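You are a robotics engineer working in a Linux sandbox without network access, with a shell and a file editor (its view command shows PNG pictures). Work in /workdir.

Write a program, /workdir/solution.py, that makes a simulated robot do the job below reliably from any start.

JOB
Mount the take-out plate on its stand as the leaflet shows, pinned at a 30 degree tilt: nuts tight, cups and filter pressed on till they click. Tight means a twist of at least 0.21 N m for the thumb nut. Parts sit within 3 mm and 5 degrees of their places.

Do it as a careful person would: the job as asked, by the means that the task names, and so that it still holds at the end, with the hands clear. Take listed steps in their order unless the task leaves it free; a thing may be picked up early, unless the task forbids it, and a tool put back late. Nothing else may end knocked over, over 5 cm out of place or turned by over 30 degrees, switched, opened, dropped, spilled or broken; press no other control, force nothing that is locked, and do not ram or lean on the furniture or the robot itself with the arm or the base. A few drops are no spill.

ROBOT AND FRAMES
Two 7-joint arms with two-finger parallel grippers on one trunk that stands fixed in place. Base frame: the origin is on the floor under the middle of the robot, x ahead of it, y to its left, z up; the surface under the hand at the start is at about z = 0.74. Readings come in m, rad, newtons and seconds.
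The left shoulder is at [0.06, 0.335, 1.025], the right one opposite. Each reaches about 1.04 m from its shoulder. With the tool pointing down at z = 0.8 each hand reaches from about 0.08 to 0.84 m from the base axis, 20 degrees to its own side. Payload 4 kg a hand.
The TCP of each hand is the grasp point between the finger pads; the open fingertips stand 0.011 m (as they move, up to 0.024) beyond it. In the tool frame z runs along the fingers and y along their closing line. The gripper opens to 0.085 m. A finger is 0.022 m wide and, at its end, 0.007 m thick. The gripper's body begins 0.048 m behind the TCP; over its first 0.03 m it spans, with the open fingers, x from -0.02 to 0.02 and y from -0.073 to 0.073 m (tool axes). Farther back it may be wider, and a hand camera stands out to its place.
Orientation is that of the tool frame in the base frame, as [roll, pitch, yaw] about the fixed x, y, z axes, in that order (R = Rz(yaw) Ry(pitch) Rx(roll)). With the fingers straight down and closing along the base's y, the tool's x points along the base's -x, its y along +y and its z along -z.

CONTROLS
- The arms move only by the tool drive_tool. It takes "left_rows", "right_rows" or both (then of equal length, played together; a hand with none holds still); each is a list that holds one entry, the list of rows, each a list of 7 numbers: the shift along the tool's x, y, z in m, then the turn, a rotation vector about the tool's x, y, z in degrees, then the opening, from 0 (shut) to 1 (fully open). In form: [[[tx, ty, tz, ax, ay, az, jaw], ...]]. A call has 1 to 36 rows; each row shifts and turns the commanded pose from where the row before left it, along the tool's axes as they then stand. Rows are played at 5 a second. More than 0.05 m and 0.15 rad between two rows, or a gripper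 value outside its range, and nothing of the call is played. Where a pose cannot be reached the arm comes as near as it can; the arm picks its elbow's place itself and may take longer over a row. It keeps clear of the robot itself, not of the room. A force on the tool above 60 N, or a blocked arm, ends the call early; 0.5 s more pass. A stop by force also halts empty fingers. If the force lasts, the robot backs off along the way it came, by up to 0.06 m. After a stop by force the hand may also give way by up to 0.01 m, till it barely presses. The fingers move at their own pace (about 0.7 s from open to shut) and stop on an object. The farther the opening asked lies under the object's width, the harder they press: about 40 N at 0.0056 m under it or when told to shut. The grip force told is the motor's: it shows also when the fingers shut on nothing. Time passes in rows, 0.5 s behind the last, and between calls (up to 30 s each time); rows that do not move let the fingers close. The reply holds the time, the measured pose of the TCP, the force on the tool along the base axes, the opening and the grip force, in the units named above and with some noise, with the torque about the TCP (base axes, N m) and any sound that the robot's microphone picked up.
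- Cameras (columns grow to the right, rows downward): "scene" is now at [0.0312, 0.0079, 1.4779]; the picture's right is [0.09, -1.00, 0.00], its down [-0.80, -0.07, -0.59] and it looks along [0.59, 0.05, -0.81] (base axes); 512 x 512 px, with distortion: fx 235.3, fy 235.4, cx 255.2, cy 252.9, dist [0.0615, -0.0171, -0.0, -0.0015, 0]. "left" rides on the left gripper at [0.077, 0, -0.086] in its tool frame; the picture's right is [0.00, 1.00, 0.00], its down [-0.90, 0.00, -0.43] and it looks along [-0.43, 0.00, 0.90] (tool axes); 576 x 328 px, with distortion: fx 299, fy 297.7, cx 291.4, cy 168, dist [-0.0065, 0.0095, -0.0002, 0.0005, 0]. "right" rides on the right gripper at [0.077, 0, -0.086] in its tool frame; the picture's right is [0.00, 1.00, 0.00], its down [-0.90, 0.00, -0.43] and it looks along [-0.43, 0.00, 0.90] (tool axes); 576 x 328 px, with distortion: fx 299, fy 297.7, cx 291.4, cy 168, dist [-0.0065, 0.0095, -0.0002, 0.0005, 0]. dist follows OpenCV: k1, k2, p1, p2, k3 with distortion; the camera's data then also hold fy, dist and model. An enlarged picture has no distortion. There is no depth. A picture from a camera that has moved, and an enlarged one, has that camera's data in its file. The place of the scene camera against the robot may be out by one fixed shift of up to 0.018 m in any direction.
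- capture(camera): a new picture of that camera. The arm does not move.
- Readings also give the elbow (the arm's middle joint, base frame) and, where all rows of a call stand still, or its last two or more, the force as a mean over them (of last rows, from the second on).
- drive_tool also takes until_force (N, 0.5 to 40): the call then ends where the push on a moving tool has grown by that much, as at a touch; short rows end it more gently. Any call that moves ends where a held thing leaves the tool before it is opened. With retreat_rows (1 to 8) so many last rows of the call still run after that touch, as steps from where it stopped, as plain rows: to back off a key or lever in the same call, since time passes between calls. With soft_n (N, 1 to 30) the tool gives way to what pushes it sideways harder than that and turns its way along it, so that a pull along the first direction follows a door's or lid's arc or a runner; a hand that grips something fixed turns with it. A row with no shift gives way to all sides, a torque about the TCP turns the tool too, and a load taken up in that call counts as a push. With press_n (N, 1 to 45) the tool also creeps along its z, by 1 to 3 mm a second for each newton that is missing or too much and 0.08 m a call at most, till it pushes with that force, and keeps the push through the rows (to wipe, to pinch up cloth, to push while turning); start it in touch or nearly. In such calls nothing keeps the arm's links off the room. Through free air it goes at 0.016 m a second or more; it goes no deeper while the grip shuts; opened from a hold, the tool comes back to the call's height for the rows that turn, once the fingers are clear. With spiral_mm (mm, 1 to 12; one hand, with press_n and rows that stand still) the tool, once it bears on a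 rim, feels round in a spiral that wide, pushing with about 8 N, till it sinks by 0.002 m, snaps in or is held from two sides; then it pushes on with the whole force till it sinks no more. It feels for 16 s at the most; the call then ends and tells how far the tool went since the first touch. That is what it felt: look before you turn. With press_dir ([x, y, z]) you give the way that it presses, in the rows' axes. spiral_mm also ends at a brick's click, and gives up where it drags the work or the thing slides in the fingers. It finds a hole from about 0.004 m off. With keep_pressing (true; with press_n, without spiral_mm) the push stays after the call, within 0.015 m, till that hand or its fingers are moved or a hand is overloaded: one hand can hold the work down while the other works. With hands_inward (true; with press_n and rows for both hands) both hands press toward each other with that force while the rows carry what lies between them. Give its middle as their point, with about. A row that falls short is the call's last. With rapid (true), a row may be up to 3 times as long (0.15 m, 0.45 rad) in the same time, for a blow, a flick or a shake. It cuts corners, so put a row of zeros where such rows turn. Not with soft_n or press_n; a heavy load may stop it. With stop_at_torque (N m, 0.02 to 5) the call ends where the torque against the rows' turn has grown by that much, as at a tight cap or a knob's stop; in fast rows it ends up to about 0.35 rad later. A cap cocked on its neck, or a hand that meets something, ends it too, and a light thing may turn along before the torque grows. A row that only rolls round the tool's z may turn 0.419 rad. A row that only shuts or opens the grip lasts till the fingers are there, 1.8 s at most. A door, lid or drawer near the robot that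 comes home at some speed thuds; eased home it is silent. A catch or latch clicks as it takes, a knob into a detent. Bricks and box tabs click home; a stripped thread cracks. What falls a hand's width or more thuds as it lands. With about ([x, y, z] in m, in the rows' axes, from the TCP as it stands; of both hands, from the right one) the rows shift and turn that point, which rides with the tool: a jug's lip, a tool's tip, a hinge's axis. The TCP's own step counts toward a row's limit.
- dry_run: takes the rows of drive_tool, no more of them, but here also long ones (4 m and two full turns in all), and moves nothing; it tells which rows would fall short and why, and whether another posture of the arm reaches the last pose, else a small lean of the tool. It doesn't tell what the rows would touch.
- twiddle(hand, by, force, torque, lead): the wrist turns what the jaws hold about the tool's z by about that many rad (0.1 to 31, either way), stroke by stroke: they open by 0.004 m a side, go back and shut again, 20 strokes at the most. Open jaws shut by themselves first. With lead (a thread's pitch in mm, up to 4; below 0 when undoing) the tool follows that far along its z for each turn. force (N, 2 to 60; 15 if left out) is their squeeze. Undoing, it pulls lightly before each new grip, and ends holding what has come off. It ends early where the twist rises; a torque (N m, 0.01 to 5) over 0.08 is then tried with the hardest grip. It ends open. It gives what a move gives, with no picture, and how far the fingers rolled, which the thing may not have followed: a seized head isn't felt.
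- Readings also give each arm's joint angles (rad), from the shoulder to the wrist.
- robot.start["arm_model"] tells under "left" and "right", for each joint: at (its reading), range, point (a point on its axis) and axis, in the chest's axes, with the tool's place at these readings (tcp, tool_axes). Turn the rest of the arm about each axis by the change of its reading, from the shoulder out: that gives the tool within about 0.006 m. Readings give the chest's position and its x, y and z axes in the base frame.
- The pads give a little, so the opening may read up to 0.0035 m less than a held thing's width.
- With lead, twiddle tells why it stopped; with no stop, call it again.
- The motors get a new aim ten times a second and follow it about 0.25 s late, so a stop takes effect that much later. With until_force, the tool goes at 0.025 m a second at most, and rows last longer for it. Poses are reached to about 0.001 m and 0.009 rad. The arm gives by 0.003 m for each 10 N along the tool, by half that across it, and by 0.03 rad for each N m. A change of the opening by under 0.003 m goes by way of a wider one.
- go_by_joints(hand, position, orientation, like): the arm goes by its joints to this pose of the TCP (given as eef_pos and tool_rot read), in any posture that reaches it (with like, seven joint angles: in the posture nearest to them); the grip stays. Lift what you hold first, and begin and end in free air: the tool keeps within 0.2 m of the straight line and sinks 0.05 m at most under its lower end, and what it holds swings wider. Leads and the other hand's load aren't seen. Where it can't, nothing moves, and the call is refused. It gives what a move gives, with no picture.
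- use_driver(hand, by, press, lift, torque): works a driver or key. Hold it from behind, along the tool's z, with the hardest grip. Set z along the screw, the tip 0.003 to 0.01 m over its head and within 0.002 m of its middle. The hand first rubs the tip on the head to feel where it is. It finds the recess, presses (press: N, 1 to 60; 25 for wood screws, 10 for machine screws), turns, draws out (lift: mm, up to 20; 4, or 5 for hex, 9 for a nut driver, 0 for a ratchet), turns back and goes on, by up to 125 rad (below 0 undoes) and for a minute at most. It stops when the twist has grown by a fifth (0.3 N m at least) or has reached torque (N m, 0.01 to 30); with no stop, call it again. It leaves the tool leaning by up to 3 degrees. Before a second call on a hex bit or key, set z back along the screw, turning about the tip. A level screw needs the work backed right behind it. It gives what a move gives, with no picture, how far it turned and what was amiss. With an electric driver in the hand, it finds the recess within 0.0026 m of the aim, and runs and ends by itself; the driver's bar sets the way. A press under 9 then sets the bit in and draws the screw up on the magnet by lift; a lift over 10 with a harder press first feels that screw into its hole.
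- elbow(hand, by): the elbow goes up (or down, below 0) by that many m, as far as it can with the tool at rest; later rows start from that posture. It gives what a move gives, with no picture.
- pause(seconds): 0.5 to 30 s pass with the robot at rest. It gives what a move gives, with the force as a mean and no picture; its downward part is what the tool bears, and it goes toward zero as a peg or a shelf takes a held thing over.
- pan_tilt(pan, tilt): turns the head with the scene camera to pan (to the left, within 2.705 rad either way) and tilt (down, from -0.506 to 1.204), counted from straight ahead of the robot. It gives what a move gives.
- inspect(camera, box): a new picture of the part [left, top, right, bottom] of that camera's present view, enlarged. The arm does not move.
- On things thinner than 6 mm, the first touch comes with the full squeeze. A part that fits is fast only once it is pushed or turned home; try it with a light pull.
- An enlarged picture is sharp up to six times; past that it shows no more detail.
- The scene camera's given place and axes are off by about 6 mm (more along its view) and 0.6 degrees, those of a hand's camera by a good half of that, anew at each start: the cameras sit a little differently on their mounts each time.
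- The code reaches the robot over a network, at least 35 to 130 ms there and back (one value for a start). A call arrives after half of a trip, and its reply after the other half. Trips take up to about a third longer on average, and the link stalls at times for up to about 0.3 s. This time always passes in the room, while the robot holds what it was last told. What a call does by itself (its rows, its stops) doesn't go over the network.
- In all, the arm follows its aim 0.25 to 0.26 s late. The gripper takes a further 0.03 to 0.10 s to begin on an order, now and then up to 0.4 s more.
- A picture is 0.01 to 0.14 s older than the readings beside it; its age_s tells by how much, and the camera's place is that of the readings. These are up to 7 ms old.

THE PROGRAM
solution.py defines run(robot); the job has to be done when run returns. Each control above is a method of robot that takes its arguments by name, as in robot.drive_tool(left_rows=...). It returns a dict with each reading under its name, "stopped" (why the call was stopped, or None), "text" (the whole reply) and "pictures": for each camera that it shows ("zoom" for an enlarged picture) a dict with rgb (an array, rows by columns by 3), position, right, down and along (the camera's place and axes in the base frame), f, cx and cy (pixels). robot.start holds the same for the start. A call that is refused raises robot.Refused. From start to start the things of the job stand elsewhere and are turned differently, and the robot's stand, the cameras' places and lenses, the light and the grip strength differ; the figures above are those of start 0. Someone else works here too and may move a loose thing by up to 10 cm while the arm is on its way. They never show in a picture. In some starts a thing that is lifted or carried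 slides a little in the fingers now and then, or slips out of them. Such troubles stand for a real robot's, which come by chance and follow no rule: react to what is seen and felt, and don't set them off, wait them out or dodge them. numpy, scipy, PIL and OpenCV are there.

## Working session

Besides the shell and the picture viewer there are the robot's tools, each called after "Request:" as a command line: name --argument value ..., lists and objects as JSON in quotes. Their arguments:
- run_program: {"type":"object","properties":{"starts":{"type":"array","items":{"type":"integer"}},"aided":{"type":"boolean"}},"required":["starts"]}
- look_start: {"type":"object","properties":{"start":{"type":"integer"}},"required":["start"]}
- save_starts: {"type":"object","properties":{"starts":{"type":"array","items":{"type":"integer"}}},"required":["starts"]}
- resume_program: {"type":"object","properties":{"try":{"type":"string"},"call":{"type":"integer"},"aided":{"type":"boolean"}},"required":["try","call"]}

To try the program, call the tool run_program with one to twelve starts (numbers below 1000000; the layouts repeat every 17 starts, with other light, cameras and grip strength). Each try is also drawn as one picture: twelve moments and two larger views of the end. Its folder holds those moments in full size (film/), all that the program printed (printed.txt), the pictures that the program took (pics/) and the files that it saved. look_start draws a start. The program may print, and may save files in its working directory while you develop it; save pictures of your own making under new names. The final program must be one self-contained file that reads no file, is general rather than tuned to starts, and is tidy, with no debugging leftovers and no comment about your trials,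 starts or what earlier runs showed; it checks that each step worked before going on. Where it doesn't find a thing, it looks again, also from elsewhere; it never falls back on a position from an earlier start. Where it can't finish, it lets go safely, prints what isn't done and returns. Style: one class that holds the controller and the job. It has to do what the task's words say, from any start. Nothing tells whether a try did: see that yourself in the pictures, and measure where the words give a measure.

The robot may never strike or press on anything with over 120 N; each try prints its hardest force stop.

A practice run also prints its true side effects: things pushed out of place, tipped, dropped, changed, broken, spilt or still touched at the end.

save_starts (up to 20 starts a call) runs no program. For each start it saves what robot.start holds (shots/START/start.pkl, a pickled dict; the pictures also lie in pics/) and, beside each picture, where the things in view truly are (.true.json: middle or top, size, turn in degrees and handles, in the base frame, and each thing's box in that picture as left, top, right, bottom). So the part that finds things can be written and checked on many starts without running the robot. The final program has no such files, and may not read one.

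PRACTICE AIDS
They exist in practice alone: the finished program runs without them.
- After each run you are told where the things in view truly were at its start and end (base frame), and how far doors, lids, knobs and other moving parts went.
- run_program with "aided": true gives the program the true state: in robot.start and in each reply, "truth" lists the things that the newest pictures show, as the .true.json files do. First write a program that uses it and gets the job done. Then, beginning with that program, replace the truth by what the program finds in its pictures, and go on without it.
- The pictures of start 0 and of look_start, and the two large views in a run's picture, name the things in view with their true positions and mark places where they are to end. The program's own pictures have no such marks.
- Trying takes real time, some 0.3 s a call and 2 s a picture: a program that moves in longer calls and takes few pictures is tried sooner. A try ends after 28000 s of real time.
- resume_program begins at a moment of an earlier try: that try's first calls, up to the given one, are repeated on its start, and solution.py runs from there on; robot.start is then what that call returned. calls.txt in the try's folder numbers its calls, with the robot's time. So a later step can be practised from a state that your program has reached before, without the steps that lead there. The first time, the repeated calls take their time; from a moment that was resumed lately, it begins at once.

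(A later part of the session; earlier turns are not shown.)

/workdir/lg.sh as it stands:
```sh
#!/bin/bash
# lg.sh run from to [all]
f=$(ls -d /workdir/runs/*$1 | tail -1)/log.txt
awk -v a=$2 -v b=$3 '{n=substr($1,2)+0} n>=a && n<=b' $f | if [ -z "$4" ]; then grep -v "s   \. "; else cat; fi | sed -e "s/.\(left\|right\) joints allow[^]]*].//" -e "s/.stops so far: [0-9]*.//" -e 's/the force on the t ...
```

```bash
cd /workdir && cat src/g_handling.py src/h_job.py dev.py
```

```text
    # ------------------------------------------------------------ choosing how to hold a part

    def rate(self, hand, tools, ways, gap, solids, part=None, loaded=None):
        """Postures and costs for working at tool poses, coming and going along the ways; minds what lies round a part."""
        balls, costs = hand_balls(gap) * (1, 1, 1, 1.1), np.full(tools.shape[:-2], np.inf)
        angles = np.zeros(costs.shape + (7,))
        path = shift(*np.moveaxis(np.multiply.outer([0, 0.3, 1], np.broadcast_to(ways, costs.shape + (3,))), -1, 0)) @ tools
        slant = angle_between(tools[..., :3, Z], -UP)
        keep = (clearance(tools, balls, solids[:1]).min(-1) > 1.2) & (slant < 65)
        if keep.any():
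            angles[keep], cost = self.effort(hand, tools[keep], None if loaded is None else (angles + loaded)[keep])
            costs[keep] = 0.6 * cost + 0.3 * self.effort(hand, path[-1, keep], angles[keep])[1] + (slant[keep] / 60) ** 4
        keep = np.isfinite(costs)
        if keep.any():
            room = clearance(path[:, keep], balls, solids).min(0)
            costs[keep] += np.where(room.min(-1) > 1.2, np.maximum(6 + balls[:, 3] / 3 - room, 0).sum(-1) / 25, np.inf)
        if keep.any() and part:
            others = [drum(shift(*seen.point), seen.kind.radius + 6, -40, 20) for seen in self.sightings
                      if seen.trust > 0.5 and norm(seen.point - part.sighting.point) > seen.kind.radius + 25]
            costs[keep] += np.maximum(0, -clearance(path[:, keep], balls, others).min((0, 2))) / 2
            lowest = carry(path[:2, keep], balls[:, :3]) - balls[:, 3:] * UP
            costs[keep] += crowding(part.frames, lowest).mean(0) @ (0.4 + balls[:, 3] / 10)
        return angles, costs

    def best_carry(self, hand, part, grips, goal):
        """The cheapest way for a hand to take a part with one of the grips to one of a goal's poses."""
        kind, upright = part.kind, abs(part.pose[Z, Z]) > 0.7
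        spins = turn(Z, np.arange(0, 360, 15 if upright and kind is not PLATE else 180))
        tools = part.pose @ spins @ grips.poses[:, None]
        ways = np.sign(part.pose[Z, Z]) * part.pose[:3, Z] if upright else -tools[..., :3, Z]
        ways = np.broadcast_to(LIFT * ways / np.maximum(ways[..., 2:], 0.6), tools.shape[:2] + (3,))
        angles, taking = self.rate(hand, tools, ways, kind.width + 10, self.solids(), part)
        taking += grips.costs[:, None]
        order = np.argsort(taking.min(1))
        chosen = order[:max(np.isfinite(taking).any(1).sum(), 1)]
        if not goal.final:
            suits = clearance(goal.poses[:3] @ grips.poses[chosen, None], hand_balls(kind.width), self.room()[:1]).min(-1) > 2.5
            chosen = chosen[np.unique(np.c_[grips.leans[chosen], suits], axis=0, return_index=True)[1]]
        totals = taking[chosen].min(1)[:, None] + goal.costs + 0.5 * (hand != self.hand)
        totals += self.rate(hand, goal.poses @ grips.poses[chosen, None], goal.way, kind.width + 6, self.solids(),
                            loaded=angles[chosen, taking[chosen].argmin(1), None])[1]
        k, target = np.unravel_index(totals.argmin(), totals.shape)
        best = chosen[k], taking[chosen[k]].argmin()
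        return SimpleNamespace(cost=totals.min(), hand=hand, pose=part.pose @ spins[best[1]], grip=grips.poses[best[0]],
                               way=ways[best], goal=goal, target=goal.poses[target])

    def seating(self, seat):
        """The goal of a part's seat, at every spin that fits."""
        poses = self.place_of(seat) @ turn(Z, np.arange(0, 360, 180 if seat.kind is PLATE else 15))
        return SimpleNamespace(poses=poses, costs=np.zeros(len(poses)), way=(seat.stroke + 45) * poses[0, :3, Z], final=True)

    def resting(self, seat, near):
        """The goal of a bare spot of the table where a seat's part is easy to take again, best standing."""
        kind, cells = seat.kind, CELLS[::3, ::3].reshape(-1, 3)
        elbow_room = 10 * cv2.distanceTransform(np.pad(self.bare, 1), cv2.DIST_L2, 5)[1:-1:3, 1:-1:3].ravel()
        points, elbow_room = carry(self.stand, cells[elbow_room > 35]), elbow_room[elbow_room > 35]
        tools = shift(*points.T)[:, None] @ turn(Z, np.arange(0, 360, 90)) @ shift(z=35) @ turn(Y, 180)
        costs = np.min([self.rate(hand, tools, LIFT * UP, 50, self.solids())[1] for hand in self.mounts], axis=(0, 2))
        costs += (norm(points - near, axis=1) + norm(points - self.stand[:3, 3], axis=1)) / 400
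        costs += np.maximum(0, 80 - elbow_room) / 15
        best = np.argsort(costs)[:15]
        lying = shift(z=kind.width / 2) @ turn(Y, 90) @ turn(Z, [0, 180]) @ shift(z=-kind.mark)
        poses = shift(*points[best].T)[:, None, None] @ turn(Z, np.arange(0, 360, 30))[:, None] @ [np.eye(4), *lying]
        costs = costs[best, None, None] + (np.inf if kind is PIN else 4, 10, 10)
        costs = costs + angle_between(poses[..., :3, Z], self.place_of(seat)[:3, Z]) / 30
        return SimpleNamespace(poses=poses.reshape(-1, 4, 4), costs=costs.ravel(), way=LIFT * UP, final=False)

    def plan(self, part, seat):
        """How to take a part to its seat or else, where it lies badly for that, to a better spot."""
        kind, plans = part.kind, []
        for leans, direct, fair in ((kind.leans[:2], True, 4.5), (kind.leans[2:], True, 11), (range(0, 166, 15), False, 0)):
            if leans and (direct or kind is not PLATE):
                goal = self.seating(seat) if direct else self.resting(seat, part.pose[:3, 3])
                plans += [self.best_carry(hand, part, holds(kind, leans), goal) for hand in self.mounts]
            plan = min(plans, key=lambda plan: plan.cost)
            if plan.cost < fair + self.attempt / 2:
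                break
        self.note("plan", plan=plan, plans=plans)
        if np.isinf(plan.cost):
            part.sighting.failures += 1
            raise RuntimeError(f"no hand can take the {kind.name} where it lies")
        return plan

    # ------------------------------------------------------------ handling parts

    def grip(self, tool, way, width):
        """Goes in gently to a tool pose, and shuts the fingers on something that wide."""
        self.way_out = way
        self.slide(shift(*way / 2) @ tool, 15)
        if self.slide(tool, 4, until_force=6):
            raise RuntimeError("the fingers met something on their way")
        self.open_to(0)
        if abs(self.gap() - width) > 3:
            raise RuntimeError("the fingers did not close on the part")

    def pick(self, part, plan):
        """Makes sure that the part still lies there, and lifts it."""
        kind = part.kind
        self.use(plan.hand)
        self.open_to(kind.width + 10)
        self.hover(plan.pose @ plan.grip, plan.way)
        view = self.zoom(kind, carry(plan.pose, kind.length / 2 * UP))
        pose = settle([view], kind, plan.pose, self.fixtures(), rise=0.02, rock=0.05)[0]
        self.note("again", kind=kind, pose=pose, prior=plan.pose, score=credit([view], kind, pose, self.fixtures()), views=[view])
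        if credit([view], kind, pose, self.fixtures()) < kind.credible - 0.1 or apart(pose, plan.pose) > 6:
            raise RuntimeError(f"the {kind.name} is no longer where it was")
        self.grip(pose @ plan.grip, plan.way, kind.width)
        grip = plan.grip @ shift(*to_step(inv(pose @ plan.grip) @ self.tool())[:3] * (1, 0, 1))
        self.held = SimpleNamespace(kind=kind, pose=inv(grip), origin=pose)
        self.sightings = [sighting for sighting in self.sightings if sighting is not part.sighting]
        self.slide(shift(*plan.way) @ self.aim, 12)
        self.way_out = None

    def let_go(self):
        self.held = None
        if self.opening == 0:
            self.open_to(self.gap() + 6)
        self.back_off()

    def put_down(self, target):
        """Lowers the held part till it touches, and leaves it there."""
        kind = self.held.kind
        self.hover(target @ inv(self.held.pose), LIFT * UP)
        with contextlib.suppress(RuntimeError):
            self.check_hold()
        self.slide(shift(z=LIFT / 2) @ target @ inv(self.held.pose), 5, until_force=4)
        self.lower()
        self.sighting(kind, carry(target, kind.mark * UP)).trust = 99

    def lower(self):
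        self.way_out = LIFT * UP
        self.slide(shift(z=TABLE - self.aim[Z, 3]) @ self.aim, 1.5, until_force=4)
        self.let_go()

    def set_aside(self):
        """Puts the plate back where it lay, or any other held part on a bare spot."""
        kind, target = self.held.kind, self.held.origin
        if kind is not PLATE:
            goal = self.resting(next(seat for seat in SEATS if seat.kind is kind), self.tool()[:3, 3])
            tools = goal.poses @ inv(self.held.pose)
            costs = goal.costs + self.rate(self.hand, tools, goal.way, kind.width + 6, self.solids(-10), loaded=self.angles())[1]
            target = goal.poses[costs.argmin()]
        self.put_down(target)

    def push(self, axis, force, **options):
        direction = [float(v) for v in -axis @ self.tool()[:3, :3]]
        self.drive(np.zeros((8, 6)), press_n=force, press_dir=direction, **options)

    def insert(self, seat, target, way):
        """Brings the held part home on its seat, feeling for the way in where it lands on a rim."""
        kind, axis = seat.kind, target[:3, Z]
        self.hover(target @ inv(self.held.pose), way)
        self.check_hold()
        home = target @ inv(self.held.pose)

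        def proud():
            return (self.tool() - home)[:3, 3] @ axis

        def seated():
            return self.clicked if kind in (FILTER, CUP) else proud() < 2.5 + THREAD * (kind is NUT)

        self.way_out, self.clicked = way, False
        if not self.slide(shift(*(seat.stroke + 12) * axis) @ home, 5, until_force=5):
            self.slide(shift(*-5 * axis) @ home, 2, until_force=5)
        self.note("in", home=home)
        if proud() > seat.stroke + 7:
            raise RuntimeError(f"something is in the way of the {seat.name}")
        if not seated() and proud() < seat.stroke - 3:
            self.push(axis, 12)
            self.note("in", home=home)
        if not seated():
            self.push(axis, 12, spiral_mm=4)
            self.note("in", home=home)
        if not seated() and kind in (FILTER, CUP):
            self.push(axis, 20)
            self.note("in", home=home)
        if not seated():
            raise RuntimeError(f"the {seat.name} did not go home")
        if kind is NUT:
            self.tighten(target)
        self.done.append(seat)
        self.let_go()

    def tighten(self, place):
        """Runs the nut down its stud till the wrist feels it tight; takes it off again where it jams on the way."""
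        rolled, whole = 0.0, 2 * np.pi * THREAD / PITCH
        for angle in (7,) + (31,) * 6:
            stopped = self.command("twiddle", hand=self.hand, by=angle, force=20, torque=TIGHT, lead=PITCH)
            self.opening = self.gap()
            rolled += float(re.search(r"fingers rolled: (\S+)", self.state["text"])[1])
            if stopped and "torque" in stopped:
                if rolled > 0.7 * whole:
                    return
                break
            local = inv(place) @ self.tool()
            self.go(place @ shift(z=local[Z, 3]) @ turn(Z, np.degrees(np.arctan2(local[Y, X], local[X, X]))) @ turn(X, 180))
        self.command("twiddle", hand=self.hand, by=-min(rolled + 7, 31), force=40, lead=-PITCH)
        self.open_to(0)
        raise RuntimeError("the thumb nut does not run down tight")

    # ------------------------------------------------------------ the leaflet's steps

    def measure_tilt(self):
        views = []
        for y in (0, -130):
            if view := self.look(carry(self.stand, (-20, y, 125)), 230, 35, views):
                views.append(view)
        tilt, share = spot_tilt(views, self.stand)
        self.note("tilt", tilt=tilt, share=share, views=views)
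        if share < 0.25:
            raise RuntimeError("the cradle's tilt cannot be made out")
        self.tilt = tilt

    def tilt_cradle(self):
        """Swings the lever till the cradle stands at its angle."""
        if self.attempt:
            self.measure_tilt()
        spin, lean = grid(range(0, 360, 30), (-30, 0, 30)).T
        grips = LEVER @ shift(z=92) @ turn(Z, spin) @ turn(Y, 180 - lean) @ shift(z=-fingertip(KNOB_WIDTH))
        arcs = cradle_on(self.stand, np.linspace(self.tilt, TILT, 16))[:, None] @ grips
        ends, solids = arcs[[0, -1]], self.room() + stand_solids(self.stand, TILT)[:-1]
        costs = {hand: self.rate(hand, ends, -70 * ends[..., :3, Z], 45, solids)[1].sum(0) + abs(lean) / 30 for hand in self.mounts}
        self.use(min(costs, key=lambda hand: costs[hand].min()))
        arc = arcs[:, costs[self.hand].argmin()]
        self.open_to(45)
        self.hover(arc[0], -70 * arc[0, :3, Z])
        self.grip(arc[0], -70 * arc[0, :3, Z], KNOB_WIDTH)
        self.follow(arc[1:], until_force=25)
        self.tilt, self.way_out = TILT, -70 * self.tool()[:3, Z]
        self.let_go()
        self.measure_tilt()
        if abs(self.tilt - TILT) > 2:
            raise RuntimeError(f"the cradle stands at {self.tilt:.0f} degrees")
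        self.tilt = TILT

    def mount(self, seat):
        """Fetches a part for a seat, setting it down on the way where it needs another grip."""
        for _ in range(4):
            if seat in self.done:
                break
            part = self.find(seat.kind)
            plan = self.plan(part, seat)
            self.pick(part, plan)
            if plan.goal.final:
                self.insert(seat, plan.target, plan.goal.way)
            else:
                self.put_down(plan.target)
        if seat not in self.done or not self.in_place(seat):
            self.done = [other for other in self.done if other is not seat]
            raise RuntimeError(f"the {seat.name} is not in its place")

    def step_back(self):
        self.look(carry(cradle_on(self.stand, TILT), (0, -20, 20)), 260, 30)

    def recover(self):
        """Backs off, and puts down what the hand still holds or notes where it was lost."""
        if self.held and self.opening == 0 and self.gap() > 3:
            self.back_off()
            self.set_aside()
        elif self.held:
            self.sighting(self.held.kind, np.r_[self.tool()[:2, 3], TABLE + 15]).trust = 99
        self.let_go()

    def persist(self, step, *arguments):
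        for self.attempt in range(TRIES):
            try:
                self.recover()
                return step(*arguments)
            except RuntimeError as setback:
                print(f"Setback: {setback}.")
        raise RuntimeError("there were too many setbacks")

    def work(self):
        """Does the leaflet's steps, and then goes over them again to see that everything still sits."""
        self.persist(self.find_stand)
        for hand in reversed(HANDS):
            self.persist(self.calibrate, hand)
        self.persist(self.tilt_cradle)
        for seat in SEATS:
            self.persist(self.mount, seat)
        self.persist(self.step_back)
        for seat in SEATS:
            self.persist(self.mount, seat)

    def run(self):
        try:
            self.work()
        except RuntimeError as setback:
            print(f"Giving up: {setback}.")
        with contextlib.suppress(RuntimeError):
            self.recover()
        with contextlib.suppress(RuntimeError):
            if self.held:
                self.lower()
            self.persist(self.park)
        missing = [seat.name for seat in SEATS if seat not in self.done]
        print("Not done: " + ", ".join(missing) + "." if missing else "The plate is mounted.")

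    def note(self, *a, **k):
        pass


def run(robot):
    Job(robot).run()


import pickle, time, os, traceback
np.set_printoptions(precision=1, suppress=True, linewidth=200)
TRUE = {"index pin": "index pin", "thumb nut": "thumb nut", "dowel": "locating dowel", "filter": "vacuum filter", "cup": "bellows cup", "plate": "take-out plate"}
class Spy:
    def __init__(s, robot): s.r, s.start, s.Refused, s.n, s.truth = robot, robot.start, robot.Refused, 0, []
    def __getattr__(s, name):
        def call(**a):
            s.n += 1; r = getattr(s.r, name)(**a)
            if r.get('truth'): s.truth = r['truth']
            return r
        return call
def ddd(a, b):
    s = to_step(inv(a) @ b); return np.r_[s[:3], np.degrees(s[3:])]
class Dev(Job):
    def __init__(s, robot):
        s.log = open('log.txt', 'w'); s.rec = open('rec.pkl', 'wb'); s.steps = 0; s.skip = 0; s.t0 = time.time()
        if 'arm_model' in robot.start and not RESUME: super().__init__(Spy(robot))
        else:
            d = pickle.load(open(RESUME, 'rb')); s.__dict__.update(d); s.robot = Spy(robot); s.robot.n = d['n']; s.skip = d['steps']; s.steps = 0
            s.done = [x for x in SEATS if x.name in [y.name for y in s.done]]
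            for x in s.sightings: x.kind = [k for k in KINDS if k.name == x.kind.name][0]
    def say(s, *a): print(f"#{s.robot.n} {s.state['time']:.0f}s", *a, file=s.log, flush=True)
    def command(s, c, **a):
        try: r = super().command(c, **a)
        except RuntimeError as e: s.say('!', c, e, 'S', carry(inv(s.stand), s.tool()[:3, 3]) if s.stand is not None else '', s.angles(), np.array(a.get('like', [])), 1e3 * np.array(a.get('position', [])), s.state.get('heard')); raise
        extra = [l[:110] for l in s.state['text'].split('\n') if not l.startswith(('time', 'left', 'right', 'chest', 'head', 'truth', 'stops so far'))]
        s.say('  .', c[:5], s.hand[0], s.tool()[:3, 3], 'F', np.array(s.state[s.hand + '_ft_force']), 'gap', round(s.gap(), 1), {k: v for k, v in a.items() if k in ('until_force', 'press_n', 'spiral_mm')} or '', extra or '')
        return r
    def develop(s, picture):
        v = super().develop(picture)
        pic = {k: x for k, x in picture.items() if k != 'rgb'}; pic['png'] = cv2.imencode('.png', picture['rgb'])[1]
        v.raw = dict(pic=pic, tool=s.tool(), gap=s.gap(), camera=v.camera, tone=s.tones.get(s.hand), hand=s.hand, n=s.robot.n, truth=s.robot.truth)
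        return v
    def note(s, tag, **k):
        if 'pose' in k:
            kind = k['kind']; mid = (0, 0, 11 if kind is PLATE else kind.length / 2); c = carry(k['pose'], mid)
            T = [t for t in s.robot.truth if t['name'] == TRUE[kind.name]]; out = ''
            if T:
                t = min(T, key=lambda t: norm(np.array(t['centre']) * 1e3 - c)); k['true'] = t; R = s.tool()[:3, :3] if tag == 'hold' else np.eye(3)
                out = f"err {(c - np.array(t['centre']) * 1e3) @ R} truetilt {t['tilt']}"
                if 'prior' in k: out += f" priorerr {(carry(k['prior'], mid) - np.array(t['centre']) * 1e3) @ R}"
            s.say(tag, kind.name, 'S', carry(inv(s.stand), c), f"tilt {angle_between(k['pose'][:3, 2], UP):.1f} score {k['score']:.2f}", f"moved {ddd(k['prior'], k['pose'])}" if 'prior' in k else '', out, k.get('more', ''))
            pickle.dump(dict(k, tag=tag, kind=kind.name, views=[v.raw for v in k['views']], fixtures=s.fixtures(), stand=s.stand), s.rec); s.rec.flush()
        elif tag == 'plan':
            p = k['plan']; s.say('plan', p.hand, 'final' if p.goal.final else f'rest {carry(inv(s.stand), p.target[:3, 3])} up {p.target[2, 2]:.0f}', np.array([q.cost for q in k['plans']]), 'lean', round(angle_between(p.grip[:3, 2], -UP)), 'part in tool', inv(p.grip)[:3, 3])
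        elif tag == 'in': s.say('in', ddd(k['home'], s.tool()), 'clicked' if s.clicked else '')
        else:
            pickle.dump(dict(k, tag=tag, kind='none', views=[v.raw for v in k.pop('views')], stand=s.stand), s.rec)
            s.say(tag, {a: np.round(b, 2) for a, b in k.items()}, [t.get('now') for t in s.robot.truth if 'cradle' in t['name']])
    def persist(s, step, *a):
        s.steps += 1
        if s.steps <= s.skip: return
        if s.steps > STOP and step.__name__ != 'park': return
        s.say('STEP', s.steps, step.__name__, [getattr(x, 'name', x) for x in a], f'real {time.time() - s.t0:.0f} cpu {time.process_time():.0f}')
        pickle.dump(dict({k: v for k, v in s.__dict__.items() if k not in ('robot', 'log', 'rec', 't0')}, n=s.robot.n, steps=s.steps - 1), open(f'state{s.steps}.pkl', 'wb'))
        r = super().persist(step, *a)
        if step.__name__ in ('calibrate', 'find_stand'): s.say('stand', ddd(np.eye(4), s.stand), [(np.array(t['pivot']) * 1e3) for t in s.robot.truth if 'cradle' in t['name']], len(s.sightings))
        return r
_print = print
def print(*a, **k):
    if 'file' in k or not str(a[0]).startswith('Setback'): _print(*a, **k)
    elif DEV: DEV[0].say(*a)
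DEV = []
def run(robot):
    d = Dev(robot); DEV[:] = [d]
    try: d.run()
    except Exception: d.say('CRASH', traceback.format_exc()); raise
    d.say('END', f'real {time.time() - d.t0:.0f} cpu {time.process_time():.0f}')
```

```bash
cd /workdir && ls runs | tail -12; ./lg.sh 016_start11 0 999 | grep -v "examine\|again" | cut -c1-170
```

```text
013_start11
013_start2
013_start5
013_start7
014_start11
015_start11
016_start0
016_start1
016_start11
016_start2
016_start5
016_start7
#0 0s STEP 1 find_stand [] real 0 cpu 1
#4 10s stand [607.2 15.7 740. 0. 0. 0.5] [] 0
#4 10s STEP 2 calibrate ['right'] real 15 cpu 1
#13 30s stand [599.7 0. 739.8 0. 0. 0.1] [array([600., 0., 835.])] 19
#13 30s STEP 3 calibrate ['left'] real 37 cpu 3
#24 67s stand [599.9 0.1 739.5 0. 0. 0.1] [array([600., 0., 835.])] 27
#24 67s STEP 4 tilt_cradle [] real 76 cpu 5
#37 100s tilt {'tilt': (33.99), 'share': (0.51)} [29.6]
#37 100s Setback: the cradle stands at 34 degrees.
#41 111s tilt {'tilt': (27.12), 'share': (0.53)} [29.6]
#54 149s tilt {'tilt': (30.22), 'share': (0.61)} [30.1]
#54 149s STEP 5 mount ['index pin'] real 163 cpu 8
#60 160s plan left final [4. 3.4] lean 75 part in tool [-40.7 0. 30.4]
#69 175s hold index pin S [-45.7 -233.8 64.8] tilt 90.8 score 0.66 moved [-3.2 0.2 -5.1 0.1 -1.1 0.] err [-2.2 0.2 4.4] truetilt 90 priorerr [1.8 0.1 -0.5] 6.5
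#71 180s in [20.7 -0.9 -5. -0. 0.2 -0.] 
#72 182s in [19.2 -0.2 -7.5 0.1 1.8 0.2] 
#73 188s in [-2.5 -0.7 5.4 -0.3 -2.5 -0.3] 
#76 192s seated index pin S [-47.6 -171.8 66.2] tilt 90.9 score 0.38 moved [-0.4 -0.8 2.3 0.7 -0.5 -0.] err [0.5 1.3 -1.2] truetilt 93 priorerr [0.4 3.6 0.] ((0.16), (2.5
#81 198s seated index pin S [-47.4 -170.8 67.8] tilt 90.2 score 0.41 moved [-0.1 0.5 1.3 0.8 1. 0.] err [0.7 2.3 0.3] truetilt 93 priorerr [0.4 3.6 0.] ((0.8), (1.6))
#81 198s STEP 6 mount ['plate'] real 224 cpu 11
#86 211s plan left final [inf 3.4] lean 0 part in tool [0. -0. 20.3]
#95 229s hold plate S [-36.5 -0.5 157.5] tilt 30.0 score 0.54 moved [-0.1 -0.2 0.3 -0.2 0. -0.1] err [-0.6 -0.3 2.4] truetilt 30 priorerr [-0.8 -0.4 2.7] 0.4
#97 236s in [0.3 -0.2 1.5 0. -0.1 0.] 
#100 239s seated plate S [-2.8 0. 97.8] tilt 29.9 score 0.71 moved [-1.1 0.2 -3.1 1.1 0.1 -0.1] err [1.1 1.2 -3.7] truetilt 30 priorerr [0.4 1.1 -0.4] ((0.88), (3.4))
#100 239s STEP 7 mount ['left thumb nut'] real 263 cpu 12
#108 251s plan right final [2.1 inf] lean 0 part in tool [0. 0. 30.6]
#119 278s ! drive_tool the thumb nut slipped out of the fingers S [-99.5 41.4 112.8] [0.9 0.7 0.1 1.7 0.5 0.6 0.1] [] [] None
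#119 278s Setback: the thumb nut slipped out of the fingers.
#127 296s plan right final [1.7 2.5] lean 0 part in tool [0. 0. 30.6]
#136 318s hold thumb nut S [-34.8 40.6 155.9] tilt 30.1 score 0.52 moved [0.5 -0.1 -0.3 0. 0.1 0.] err [-1.2 -0.8 1.] truetilt 30 priorerr [-0.7 -0.7 0.7] 0.6
#138 323s in [-1. -0.1 -8. -0.2 0. -0.] 
#147 506s seated thumb nut S [-6.5 42. 104.7] tilt 30.4 score 0.68 moved [-0.7 -0.1 -0.5 -0.6 -0.4 -0.] err [-0.7 0.1 -1.8] truetilt 30 priorerr [-0.2 0.1 -0.9] ((0.91), 
#147 506s STEP 8 mount ['right thumb nut'] real 535 cpu 19
#157 522s plan right final [2. inf] lean 0 part in tool [0. 0. 30.6]
#166 541s hold thumb nut S [-35.7 -42.4 156.] tilt 29.0 score 0.60 moved [-0.6 -0.1 0.9 0. 1.5 -0.] err [-0.5 0.3 -0.4] truetilt 30 priorerr [-0.9 0.4 0.6] 1.3
#168 546s in [-0.3 0.3 -8.2 0. -0.1 0.1] 
#177 728s seated thumb nut S [-6. -42. 106.3] tilt 28.8 score 0.63 moved [0.3 -0.2 0.6 -1.4 1.3 0.] err [-0. 0.2 -0.2] truetilt 30 priorerr [-0.2 0.1 -0.9] ((0.9), (1.1))
#177 728s STEP 9 mount ['left dowel'] real 764 cpu 23
#184 740s plan right final [3.1 4.] lean 0 part in tool [0. 0. 48.5]
#193 757s hold dowel S [-33. 71.6 151.7] tilt 30.0 score 0.66 moved [0.2 -0.2 -0. -0. 0.6 -0.] err [-0.1 -0.6 0.6] truetilt 31 priorerr [0.2 -0.4 0.6] 0.6
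#195 764s in [-0.3 -0.3 0.6 -0.1 -0.2 0.2] 
#198 766s seated dowel S [-1.3 72.3 96.4] tilt 30.1 score 0.60 moved [-0.4 -0.8 -1.1 -0.5 -0.1 0.] err [0.5 -0.5 -1.1] truetilt 30 priorerr [0.3 0.1 0.1] ((0.89), (1.5))
#198 766s STEP 10 mount ['right dowel'] real 803 cpu 28
#211 790s plan right final [3.3 inf] lean 0 part in tool [0. 0. 48.5]
#219 808s ! drive_tool the dowel slipped out of the fingers S [-111.5 -73.2 116.5] [0.6 0.5 -0.1 2. 0.9 0.5 -0.4] [] [] None
#219 808s Setback: the dowel slipped out of the fingers.
#228 821s plan left rest [-110. -230. 0.] up 1 [inf inf inf inf 20.5 20.1] lean 60 part in tool [-16.5 0. 33.5]
#238 850s ! drive_tool the dowel slipped out of the fingers S [-139.7 -151.9 88.4] [1.2 0.7 0.2 1.7 0.9 0.3 0.8] [] [] None
#238 850s Setback: the dowel slipped out of the fingers.
#248 872s plan left rest [-50. -350. 0.] up 1 [inf inf inf inf 22. 19.6] lean 60 part in tool [-16.5 0. 33.5]
#256 892s ! drive_tool the dowel slipped out of the fingers S [-61.3 -155.7 158.1] [0.8 0.7 0. 1.7 0.6 0.1 0.9] [] [] thud
#256 892s Setback: the dowel slipped out of the fingers.
#267 912s plan right rest [-50. -350. 0.] up 1 [inf inf inf inf 20.5 inf] lean 30 part in tool [4. 0. 39.]
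#279 958s hold dowel S [-50.4 -349.1 78.4] tilt 3.4 score 0.50 moved [-1.5 -0.3 1.1 -0. 3.4 -0.] err [-0.1 -0.1 0.1] truetilt 0 priorerr [0. 0.1 1.2] 2.2
#290 980s plan right final [4. inf] lean 0 part in tool [0. 0. 48.5]
#299 1002s hold dowel S [-32.2 -71.9 150.7] tilt 29.6 score 0.69 moved [0.1 -0. -0.8 0. 1.4 -0.] err [-0.3 -0.2 1.1] truetilt 29 priorerr [0.3 -0.2 0.2] 1.3
#301 1009s in [0.1 0.1 0.6 0.1 0.1 -0.1] 
#304 1011s seated dowel S [-0.6 -72.9 97.1] tilt 30.1 score 0.70 moved [0.6 0.2 -0.9 0.4 -0.1 0.] err [1.4 0.2 -0.4] truetilt 30 priorerr [0.5 0.1 0.1] ((0.76), (1.1))
#304 1011s STEP 11 mount ['filter'] real 1003 cpu 52
#312 1025s plan right final [1. 2.6] lean 0 part in tool [0. 0. 32.2]
#321 1043s hold filter S [-39.1 0.6 160.8] tilt 30.2 score 0.54 moved [0.1 -0.1 -0.1 0. 0.1 0.] err [-0.4 -0.3 0.5] truetilt 30 priorerr [-0.3 -0.2 0.3] 0.2
#323 1049s in [-0.4 -0.6 -1.6 -0.2 -0.2 0.1] 
#324 1051s in [-1.3 -0.3 -0.6 -0.1 -0.2 0.1] clicked
#327 1054s seated filter S [-12.2 -0.7 114.2] tilt 29.9 score 0.74 moved [-1. -0.7 0.7 0. 0.1 0.] err [-0.3 0.4 -0.3] truetilt 30 priorerr [0.9 1.1 -0.4] ((0.98), (1.4))
#327 1054s STEP 12 mount ['middle left cup'] real 1040 cpu 57
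#335 1066s plan right rest [-73. -272.1 10.] up 0 [inf inf inf inf 33. 33.6] lean 150 part in tool [-12.3 0. 8.3]
#344 1096s hold cup S [-80.7 -260.9 70.] tilt 89.0 score 0.61 moved [0.1 -0.3 -0.1 -0. 0.9 0.] err [0.2 -0.9 -0.6] truetilt 90 priorerr [0.1 -0.6 -0.4] 0.6
#356 1120s plan right rest [-36. -350. 10.] up 0 [inf inf inf inf 19.9 21.9] lean 90 part in tool [18.5 0. 20.3]
#365 1137s hold cup S [-49.2 -350.9 69.9] tilt 89.9 score 0.38 moved [-0.5 -0.2 0.1 -0. -0.1 0.] err [0.1 -0.2 0.6] truetilt 90 priorerr [0.1 0. 1.1] 0.6
#376 1159s plan left final [inf inf 9.6 9.] lean 45 part in tool [13.1 0. 35.4]
#387 1195s hold cup S [-38.5 104.2 161.5] tilt 29.6 score 0.38 moved [0.5 0.2 -0.4 0. -0.1 0.] err [-0.2 -0.4 1.6] truetilt 29 priorerr [-0.1 -0.6 1.] 0.7
#389 1200s in [-3.1 0.4 -3.6 -0.2 -0. 0.1] 
#390 1203s in [0.4 0.3 -0.2 -0.2 -0.5 0.1] clicked
#393 1205s seated cup S [-10.9 102.4 113.] tilt 29.1 score 0.58 moved [-0.7 -0.6 -0.4 0.1 0.9 -0.] err [-0.1 0.5 -0.4] truetilt 29 priorerr [0.1 1.1 0.1] ((0.9), (1.1))
#393 1205s STEP 13 mount ['front left cup'] real 1178 cpu 72
#402 1222s plan left final [inf 4.6 7.7 6.5] lean 0 part in tool [0. 0. 34.8]
#412 1247s hold cup S [-68.2 102.4 143.8] tilt 30.0 score 0.55 moved [0.1 0.1 -0.4 0. -0. -0.] err [-0.3 0.5 0.9] truetilt 30 priorerr [-0.2 0.3 0.4] 0.4
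#414 1252s in [0.8 -0.5 -5.1 -0.1 0.1 0.] 
#415 1255s in [0.9 -0.6 0.1 0. 0.1 0.] clicked
#418 1258s seated cup S [-41.6 102. 95.8] tilt 30.0 score 0.68 moved [-0.6 -1.1 -0.1 -0.2 0. -0.] err [0.2 0. -0.7] truetilt 30 priorerr [0.7 1.1 -0.4] ((0.95), (1.3))
#418 1258s STEP 14 mount ['rear left cup'] real 1231 cpu 80
#426 1275s plan left final [inf 2.] lean 15 part in tool [4.8 0. 34.2]
#435 1296s hold cup S [-7.4 103.1 179.1] tilt 30.2 score 0.59 moved [0.7 0.1 -0.8 0. 0.1 -0.] err [0.2 -0.3 0.5] truetilt 30 priorerr [0.7 -0.5 -0.5] 1.1
#437 1301s in [-1.7 0.7 -5.7 -0.2 0.1 -0.1] 
#438 1303s in [0.2 0.8 -0.4 -0.1 -0.1 -0.1] clicked
#441 1306s seated cup S [19.3 102. 131.] tilt 30.0 score 0.75 moved [-0.3 -1.2 0. -0.8 -0. 0.] err [0.1 0.1 -0.5] truetilt 30 priorerr [0.4 1.1 -0.4] ((0.95), (1.3))
#441 1306s STEP 15 mount ['middle right cup'] real 1282 cpu 86
#449 1322s plan left final [inf 1.4] lean 0 part in tool [0. 0. 34.8]
#459 1344s hold cup S [-39. -103.2 161.2] tilt 30.5 score 0.59 moved [0.6 0.1 -0.1 0. -0.9 -0.] err [0.2 0.1 0.3] truetilt 31 priorerr [0.6 -0.1 0.2] 0.6
#461 1349s in [1.3 0. -4.9 -0. -0.1 0.1] 
#462 1351s in [1.4 0. 0.2 -0. -0. 0.2] clicked
#465 1354s seated cup S [-11.6 -103.8 112.9] tilt 30.0 score 0.65 moved [-1.1 -1. -0.2 -0.8 -0. 0.] err [-0.6 0.3 -0.6] truetilt 30 priorerr [0.3 1.1 0.1] ((0.92), (1.5))
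#465 1354s STEP 16 mount ['front right cup'] real 1332 cpu 91
#473 1370s plan left final [inf 1.3] lean 0 part in tool [0. 0. 34.8]
#482 1391s hold cup S [-69.7 -101.9 143.4] tilt 30.2 score 0.58 moved [0.6 0.1 -0.4 -0. 0. -0.] err [0.2 -0.1 0.2] truetilt 30 priorerr [0.9 -0.2 -0.2] 0.8
#484 1396s in [0. 0.7 -5.5 -0. 0.2 -0.] 
#485 1399s in [-0. 0.6 -0. -0. 0.1 -0.] clicked
#488 1401s seated cup S [-41.3 -104. 96.6] tilt 30.4 score 0.59 moved [0.1 -0.9 0.5 0.6 -0.4 -0.] err [0.7 0.1 0.1] truetilt 30 priorerr [0.9 1.1 -0.4] ((0.91), (1.1))
#488 1401s STEP 17 mount ['rear right cup'] real 1386 cpu 96
#496 1415s plan left final [inf inf inf 7.3] lean 60 part in tool [16. 0. 29.6]
#506 1439s hold cup S [-8.7 -105. 175.2] tilt 31.1 score 0.40 moved [1.3 0.1 -0.3 0. 1.3 0.] err [-0.1 -0.2 1.7] truetilt 31 priorerr [0.5 -0.4 0.2] 1.8
#508 1444s in [-5.3 -0.1 -1.6 -0.1 0.2 -0.] 
#509 1446s in [-0.6 0.1 1. 0.3 -0.4 0.2] clicked
#512 1449s seated cup S [19.1 -104. 131.] tilt 30.4 score 0.59 moved [-0.3 -1.1 0.1 -0.4 -0.4 -0.] err [0.1 0.2 -0.5] truetilt 30 priorerr [0.6 1.1 -0.4] ((0.89), (1.2))
#512 1449s STEP 18 step_back [] real 1444 cpu 101
#515 1455s STEP 19 mount ['index pin'] real 1448 cpu 101
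#516 1455s seated index pin S [-47.7 -170.1 67.7] tilt 89.9 score 0.32 moved [-0. 0.1 0.6 -0.1 0. 0.] err [0.4 4. 0.2] truetilt 93 priorerr [0.4 4.6 0.] ((0.0), (0.6))
#519 1465s seated index pin S [-48.2 -169.3 68.1] tilt 90.0 score 0.41 moved [0.6 0.4 -0.2 -0.9 -1.6 -0.] err [-0.1 4.8 0.6] truetilt 93 priorerr [0.4 4.6 0.] ((0.79), (1
#519 1465s STEP 20 mount ['plate'] real 1458 cpu 102
#520 1465s seated plate S [-3.4 0.2 99.8] tilt 29.5 score 0.69 moved [-0.6 0.3 -1.1 0.1 0.5 -0.] err [0.5 1.4 -1.6] truetilt 30 priorerr [0.4 1.1 -0.4] ((0.4), (1.3))
#520 1465s STEP 21 mount ['left thumb nut'] real 1459 cpu 102
#521 1465s seated thumb nut S [-6.1 42. 105.6] tilt 30.0 score 0.00 moved [0. -0. -0. -0. 0. -0.] err [-0.2 0.1 -0.9] truetilt 30 priorerr [-0.2 0.1 -0.9] ((0.0), (0.0))
#524 1472s seated thumb nut S [-6. 41.9 105.7] tilt 30.4 score 0.59 moved [0.2 -0.1 0.1 0.4 -0.4 -0.] err [-0.2 0. -0.8] truetilt 30 priorerr [-0.2 0.1 -0.9] ((0.98), (0.
#524 1472s STEP 22 mount ['right thumb nut'] real 1467 cpu 102
#525 1472s seated thumb nut S [-5.9 -42.3 105.6] tilt 30.4 score 0.59 moved [0.2 -0.3 -0.1 0.3 -0.4 0.] err [0. -0.2 -0.9] truetilt 30 priorerr [-0.2 0.1 -0.9] ((0.98), (
#525 1472s STEP 23 mount ['left dowel'] real 1468 cpu 103
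#526 1472s seated dowel S [-1.2 72.8 97.3] tilt 30.9 score 0.49 moved [0.4 -0.2 -0.4 0.1 -0.9 0.] err [0.6 -0.1 -0.1] truetilt 30 priorerr [0.3 0.1 0.1] ((0.59), (0.7))
#526 1472s STEP 24 mount ['right dowel'] real 1469 cpu 103
#527 1472s seated dowel S [-1.4 -72.9 97.7] tilt 29.3 score 0.43 moved [-0.1 0.3 0. 0.7 0.7 -0.] err [0.6 0.3 0.2] truetilt 30 priorerr [0.5 0.1 0.1] ((0.63), (0.6))
#527 1472s STEP 25 mount ['filter'] real 1469 cpu 103
#528 1472s seated filter S [-11.2 -0.6 113.6] tilt 29.9 score 0.84 moved [-0.5 -0.6 -0.3 0. 0.1 -0.] err [0.7 0.5 -0.9] truetilt 30 priorerr [0.9 1.1 -0.4] ((0.97), (0.8)
#528 1472s STEP 26 mount ['middle left cup'] real 1470 cpu 103
#529 1472s seated cup S [-10.7 102.3 113.4] tilt 29.3 score 0.67 moved [-0.2 -0.6 -0.2 0.1 0.7 0.] err [0.1 0.5 -0.] truetilt 29 priorerr [0.1 1.1 0.1] ((0.93), (0.8))
#529 1472s STEP 27 mount ['front left cup'] real 1471 cpu 103
#530 1472s seated cup S [-41. 102.4 96.] tilt 29.7 score 0.70 moved [-0.1 -0.6 -0.1 -0. 0.3 0.] err [0.8 0.5 -0.5] truetilt 30 priorerr [0.7 1.1 -0.4] ((0.9), (0.7))
#530 1472s STEP 28 mount ['rear left cup'] real 1472 cpu 103
#531 1472s seated cup S [19.3 102.5 130.8] tilt 29.8 score 0.65 moved [-0.4 -0.7 -0.1 -0.9 0.2 -0.] err [0.1 0.6 -0.7] truetilt 30 priorerr [0.4 1.1 -0.4] ((0.94), (1.0))
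#531 1472s STEP 29 mount ['middle right cup'] real 1473 cpu 103
#532 1472s seated cup S [-10.8 -103.1 113.] tilt 30.0 score 0.57 moved [-0.4 -0.2 -0.5 -0.3 -0. -0.] err [0.2 1. -0.5] truetilt 30 priorerr [0.3 1.1 0.1] ((0.91), (0.6))
#532 1472s STEP 30 mount ['front right cup'] real 1474 cpu 103
#533 1472s seated cup S [-41.1 -103.1 95.7] tilt 30.2 score 0.67 moved [-0.2 -0. -0.4 0.5 -0.2 -0.] err [0.9 0.9 -0.8] truetilt 30 priorerr [0.9 1.1 -0.4] ((0.86), (0.5))
#533 1472s STEP 31 mount ['rear right cup'] real 1476 cpu 103
#534 1472s seated cup S [19.4 -102.8 130.6] tilt 29.9 score 0.69 moved [-0.4 0.1 -0.4 -0.3 0.1 -0.] err [0.4 1.4 -0.9] truetilt 30 priorerr [0.6 1.1 -0.4] ((0.3), (0.6))
#534 1472s STEP 32 park [] real 1477 cpu 103
#537 1482s END real 1482 cpu 104
```

```bash
cd /workdir && d=$(ls -d runs/*016_start11); ls $d; cat $d/printed.txt | head -40
```

```text
calls.txt
film
film.png
log.txt
pics
printed.txt
rec.pkl
solution.py
state1.pkl
state10.pkl
state11.pkl
state12.pkl
state13.pkl
state14.pkl
state15.pkl
state16.pkl
state17.pkl
state18.pkl
state19.pkl
state2.pkl
state20.pkl
state21.pkl
state22.pkl
state23.pkl
state24.pkl
state25.pkl
state26.pkl
state27.pkl
state28.pkl
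state29.pkl
state3.pkl
state30.pkl
state31.pkl
state32.pkl
state4.pkl
state5.pkl
state6.pkl
state7.pkl
state8.pkl
state9.pkl
The plate is mounted.
```

```bash
cd /workdir && cat rec.py; python rec.py 016_start11 hold,seated "index pin"; for s in 0 1 2 5 7; do echo == $s; ./lg.sh 016_start$s 0 999 | grep "index pin\|tilt {\|Setback\|END" | grep -v "STEP\|examine"| cut -c1-200; ./lg.sh 016_start$s 0 999 | grep -A4 "hold index" | grep " in "; done
```

```text
from lab import *
KN={k.name:k for k in KINDS}
def recs(run):
    f=open(sorted(glob.glob(f'runs/*{run}/rec.pkl'))[-1],'rb')
    while True:
        try: yield pickle.load(f)
        except Exception: return
def rv(raw,fix=None):
    p=dict(raw['pic']); p['rgb']=cv2.imdecode(p['png'],1); v=make_view(p,raw['camera'],finger_solids(raw['tool'],raw['gap'])); v.raw=raw
    if raw['tone'] is not None: sort_colours(v,raw['tone'],fix[1:] if fix else [])
    return v
if __name__=='__main__':
    # rec.py run tag kind [n from] [n to]
    ims=[]; a=sys.argv; lo=int(a[4]) if len(a)>4 else 0; hi=int(a[5]) if len(a)>5 else 1e9
    for run in a[1].split(','):
      for r in recs(run):
        if r['tag'] in a[2].split(',') and (a[3]=='all' or r['kind'].split()[-1] in a[3].split(',')) and lo<=r['views'][-1]['n']<=hi:
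            for raw in r['views']:
                k=KN[r['kind']]; im=draw(rv(raw),k,r['pose'],140 if k is PLATE else 32,200); cv2.putText(im,f"{raw['n']} {r['tag']} {r['score']:.2f}",(3,12),0,0.4,(0,255,0),1); ims.append(im)
    mont(ims[:24],'v/a.png',6)
== 0
#38 104s tilt {'tilt': (29.35), 'share': (0.67)} [29.9]
#49 128s again index pin S [-92.9 -297.6 10.4] tilt 90.0 score 0.93 moved [-0. 0.1 -0.5 0.1 0. -0.] err [0.5 -0.6 0.] truetilt 90 priorerr [0.3 -1. 0.] 
#55 136s hold index pin S [-47.3 -237.6 66.4] tilt 90.5 score 0.46 moved [-1.1 -0.1 -3. -0. -0.3 -0.] err [-2.7 -0.6 3.] truetilt 90 priorerr [-0.2 -0.4 1.1] 3.2
#60 145s seated index pin S [-47.6 -169.4 67.6] tilt 90.2 score 0.43 moved [0.1 0.2 -0.1 0.2 0. 0.] err [0.6 -0.3 0.2] truetilt 93 priorerr [0.6 -0.5 0.1] ((0.02), (0.3))
#65 152s seated index pin S [-48. -168.9 67.8] tilt 91.8 score 0.67 moved [-0.1 1.4 -0.6 2. -0.1 0.] err [0.3 0.1 0.5] truetilt 93 priorerr [0.6 -0.5 0.1] ((0.91), (1.8))
#406 1170s seated index pin S [-48.4 -168.5 67.] tilt 90.8 score 0.52 moved [-0.7 0.3 -1. 0.7 -0.4 0.] err [-0.1 1.5 -0.4] truetilt 93 priorerr [0.6 0.5 0.1] ((0.36), (1.4))
#420 1179s END real 1199 cpu 76
#57 143s in [-3.5 -0.1 1.5 -0. 0.1 0.2] 
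== 1
#37 99s tilt {'tilt': (26.36), 'share': (0.75)} [29.8]
#37 99s Setback: the cradle stands at 26 degrees.
#41 110s tilt {'tilt': (31.66), 'share': (0.56)} [29.8]
#54 143s tilt {'tilt': (30.23), 'share': (0.35)} [30.1]
#65 167s again index pin S [-114.6 -261.3 10.9] tilt 90.0 score 0.88 moved [-0. 2.8 0.2 3.8 0. -0.] err [0.6 -1.2 0.] truetilt 90 priorerr [1.6 -1.2 0.] 
#71 175s hold index pin S [-47. -234.1 63.9] tilt 90.7 score 0.61 moved [-2.6 -0. -5. 0. -0.8 -0.] err [-3.1 -0.2 4.] truetilt 90 priorerr [0.9 -0.2 -0.2] 5.9
#77 187s seated index pin S [-47.6 -169.5 67.5] tilt 90.0 score 0.00 moved [-0. 0. 0. 0. 0. -0.] err [0.5 -0.4 -0.4] truetilt 93 priorerr [0.5 -0.4 -0.4] ((0.0), (0.0))
#82 193s seated index pin S [-47.7 -169.1 67.8] tilt 91.7 score 0.59 moved [0.4 1.1 -0.4 1.6 -0.7 -0.] err [0.4 0. -0.] truetilt 93 priorerr [0.5 -0.4 -0.4] ((0.91), (1.5))
#365 1093s Setback: the cup slipped out of the fingers.
#442 1277s Setback: no loose cup is to be seen.
#547 1538s Setback: no loose cup is to be seen.
#574 1612s Setback: the rear right cup did not go home.
#607 1674s seated index pin S [-47.6 -169.5 67.5] tilt 90.0 score 0.00 moved [-0. 0. 0. 0. 0. -0.] err [0.5 -0.4 -0.4] truetilt 92 priorerr [0.5 -0.4 -0.4] ((0.0), (0.0))
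#610 1680s seated index pin S [-48.8 -170.7 67.7] tilt 89.6 score 0.52 moved [-0.4 0.3 1.3 -1.1 -1.2 -0.] err [-0.7 -1.6 -0.2] truetilt 92 priorerr [0.5 -0.4 -0.4] ((0.92), (1.6))
#638 1712s END real 1718 cpu 142
#73 181s in [6.4 -0.1 -0.2 -0. 0.1 0.2] 
#74 184s in [-4.5 -0.1 2.4 -0.2 0.6 0.4] 
== 2
#39 98s tilt {'tilt': (30.31), 'share': (0.7)} [30.2]
#48 125s again index pin S [-47.8 -199.6 11.6] tilt 93.7 score 0.91 moved [0. 0.9 -1.4 1.6 -0. -0.] err [0.8 0.6 1.1] truetilt 90 priorerr [0. -0.6 1.1] 
#54 132s hold index pin S [-48.2 -237.6 63.6] tilt 87.4 score 0.63 moved [-4.8 -0.1 -2.3 -0. 2.8 -0.] err [-2.4 -0.4 3.6] truetilt 86 priorerr [-1.1 -0.2 -0.3] 3.8
#59 141s seated index pin S [-47.6 -169.7 67.6] tilt 90.5 score 0.44 moved [0.3 0.3 0.2 0.3 -0.5 -0.] err [0.1 -0.4 0.2] truetilt 93 priorerr [0.2 -0.2 0.1] ((0.26), (0.5))
#308 968s Setback: the cup slipped out of the fingers.
#405 1173s seated index pin S [-48.2 -168. 67.6] tilt 90.0 score 0.47 moved [-0.2 0.2 -1.5 -0.2 -0.5 -0.] err [0.9 1.2 0.1] truetilt 93 priorerr [0.2 -0.2 0.1] ((0.07), (1.5))
#408 1178s seated index pin S [-47.3 -169.9 67.7] tilt 89.6 score 0.55 moved [0.6 -0.3 0.4 -0.8 -0.5 0.] err [0.2 -0.7 0.3] truetilt 93 priorerr [0.2 -0.2 0.1] ((0.93), (0.9))
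#424 1186s END real 1098 cpu 83
#56 139s in [-3.9 -0.4 2.4 0.1 0.2 0.1] 
== 5
#37 105s tilt {'tilt': (30.37), 'share': (0.69)} [30.1]
#46 128s again index pin S [-32.5 -213.5 9.9] tilt 89.8 score 0.93 moved [-0. 0. 0.1 -0.1 0. 0.] err [0.4 -0.4 0.1] truetilt 90 priorerr [0.3 -0.3 0.1] 
#52 136s hold index pin S [-47.1 -234.4 63.9] tilt 91.6 score 0.52 moved [-3.2 -0.1 -4.8 -0. -1.4 -0.] err [-2.8 0.4 4.9] truetilt 91 priorerr [0.9 0.5 -0.] 6.4
#59 154s seated index pin S [-47.6 -169.5 67.5] tilt 90.0 score 0.00 moved [-0. 0. -0. 0. 0. 0.] err [0.6 -0.1 0.6] truetilt 93 priorerr [0.6 -0.1 0.6] ((0.0), (0.0))
#63 159s seated index pin S [-46.7 -169.1 67.7] tilt 94.2 score 0.58 moved [2.3 1.1 -0.3 3.1 -3. 0.] err [1. 0.9 0.8] truetilt 93 priorerr [0.6 -0.1 0.6] ((0.9), (3.4))
#384 1151s seated index pin S [-47.4 -167.9 67.1] tilt 90.1 score 0.30 moved [-0.1 -0.4 -1.6 0.1 0.1 0.] err [-0.4 1.2 0.2] truetilt 93 priorerr [0.6 -0.1 0.6] ((0.0), (1.6))
#387 1160s seated index pin S [-47.9 -170.3 67.6] tilt 89.8 score 0.55 moved [-0. 0. 0.8 -0.5 -0.4 -0.] err [0.9 -0.8 0.8] truetilt 93 priorerr [0.6 -0.1 0.6] ((0.94), (0.9))
#403 1170s END real 1081 cpu 76
#54 141s in [20.2 0.1 -4.8 0.4 0.2 0.1] 
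#55 144s in [19.7 1.2 -6.4 0. 0.8 0.3] 
#56 151s in [-3.7 0.1 5.3 -0. -0.9 -0.] 
== 7
#37 87s tilt {'tilt': (33.12), 'share': (0.68)} [30.2]
#37 87s Setback: the cradle stands at 33 degrees.
#41 95s tilt {'tilt': (29.92), 'share': (0.59)} [30.2]
#54 129s tilt {'tilt': (30.43), 'share': (0.58)} [30.2]
#65 151s again index pin S [-136. -197.6 10.4] tilt 89.9 score 0.97 moved [-0. 0.4 -0.6 -0.2 0. 0.] err [-0.1 -0.6 0.] truetilt 90 priorerr [0.5 -1.1 0.] 
#71 159s hold index pin S [-46.4 -235.7 64.] tilt 91.4 score 0.58 moved [-2.4 0.2 -4.1 0.1 -1.2 0.] err [-2.6 0.1 3.2] truetilt 90 priorerr [0.6 -0.1 -0.7] 5.3
#78 176s seated index pin S [-47.8 -170.5 67.2] tilt 90.5 score 0.50 moved [-0.2 -0. 1. 0.5 -0.2 0.] err [0.2 -0.5 -0.2] truetilt 93 priorerr [0.3 0.5 0.2] ((0.06), (1.1))
#82 182s seated index pin S [-47.4 -170.1 67.] tilt 92.1 score 0.52 moved [0.5 0.2 0.7 1.7 -1.2 -0.] err [0.5 -0.1 -0.3] truetilt 93 priorerr [0.3 0.5 0.2] ((0.87), (1.4))
#399 1142s seated index pin S [-47.8 -168.5 67.7] tilt 89.9 score 0.66 moved [0.2 0.1 -1. -0.4 -0.4 -0.] err [0.1 0.5 0.4] truetilt 93 priorerr [0.3 -0.5 0.2] ((0.89), (1.0))
#413 1152s END real 1188 cpu 76
#73 164s in [20.6 1.7 -5.7 0. 0.5 0.2] 
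#74 166s in [20.1 2.1 -6.4 0.2 1.2 0.4] 
#75 173s in [-2.8 -0. 4.3 -0.5 -2. -0.5] Traceback (most recent call last):
  File "/workdir/rec.py", line 20, in <module>
    mont(ims[:24],'v/a.png',6)
    ~~~~^^^^^^^^^^^^^^^^^^^^^^
  File "/workdir/mont.py", line 5, in mont
    h=max(i.shape[0] for i in ims);w=max(i.shape[1] for i in ims)
ValueError: max() iterable argument is empty
```

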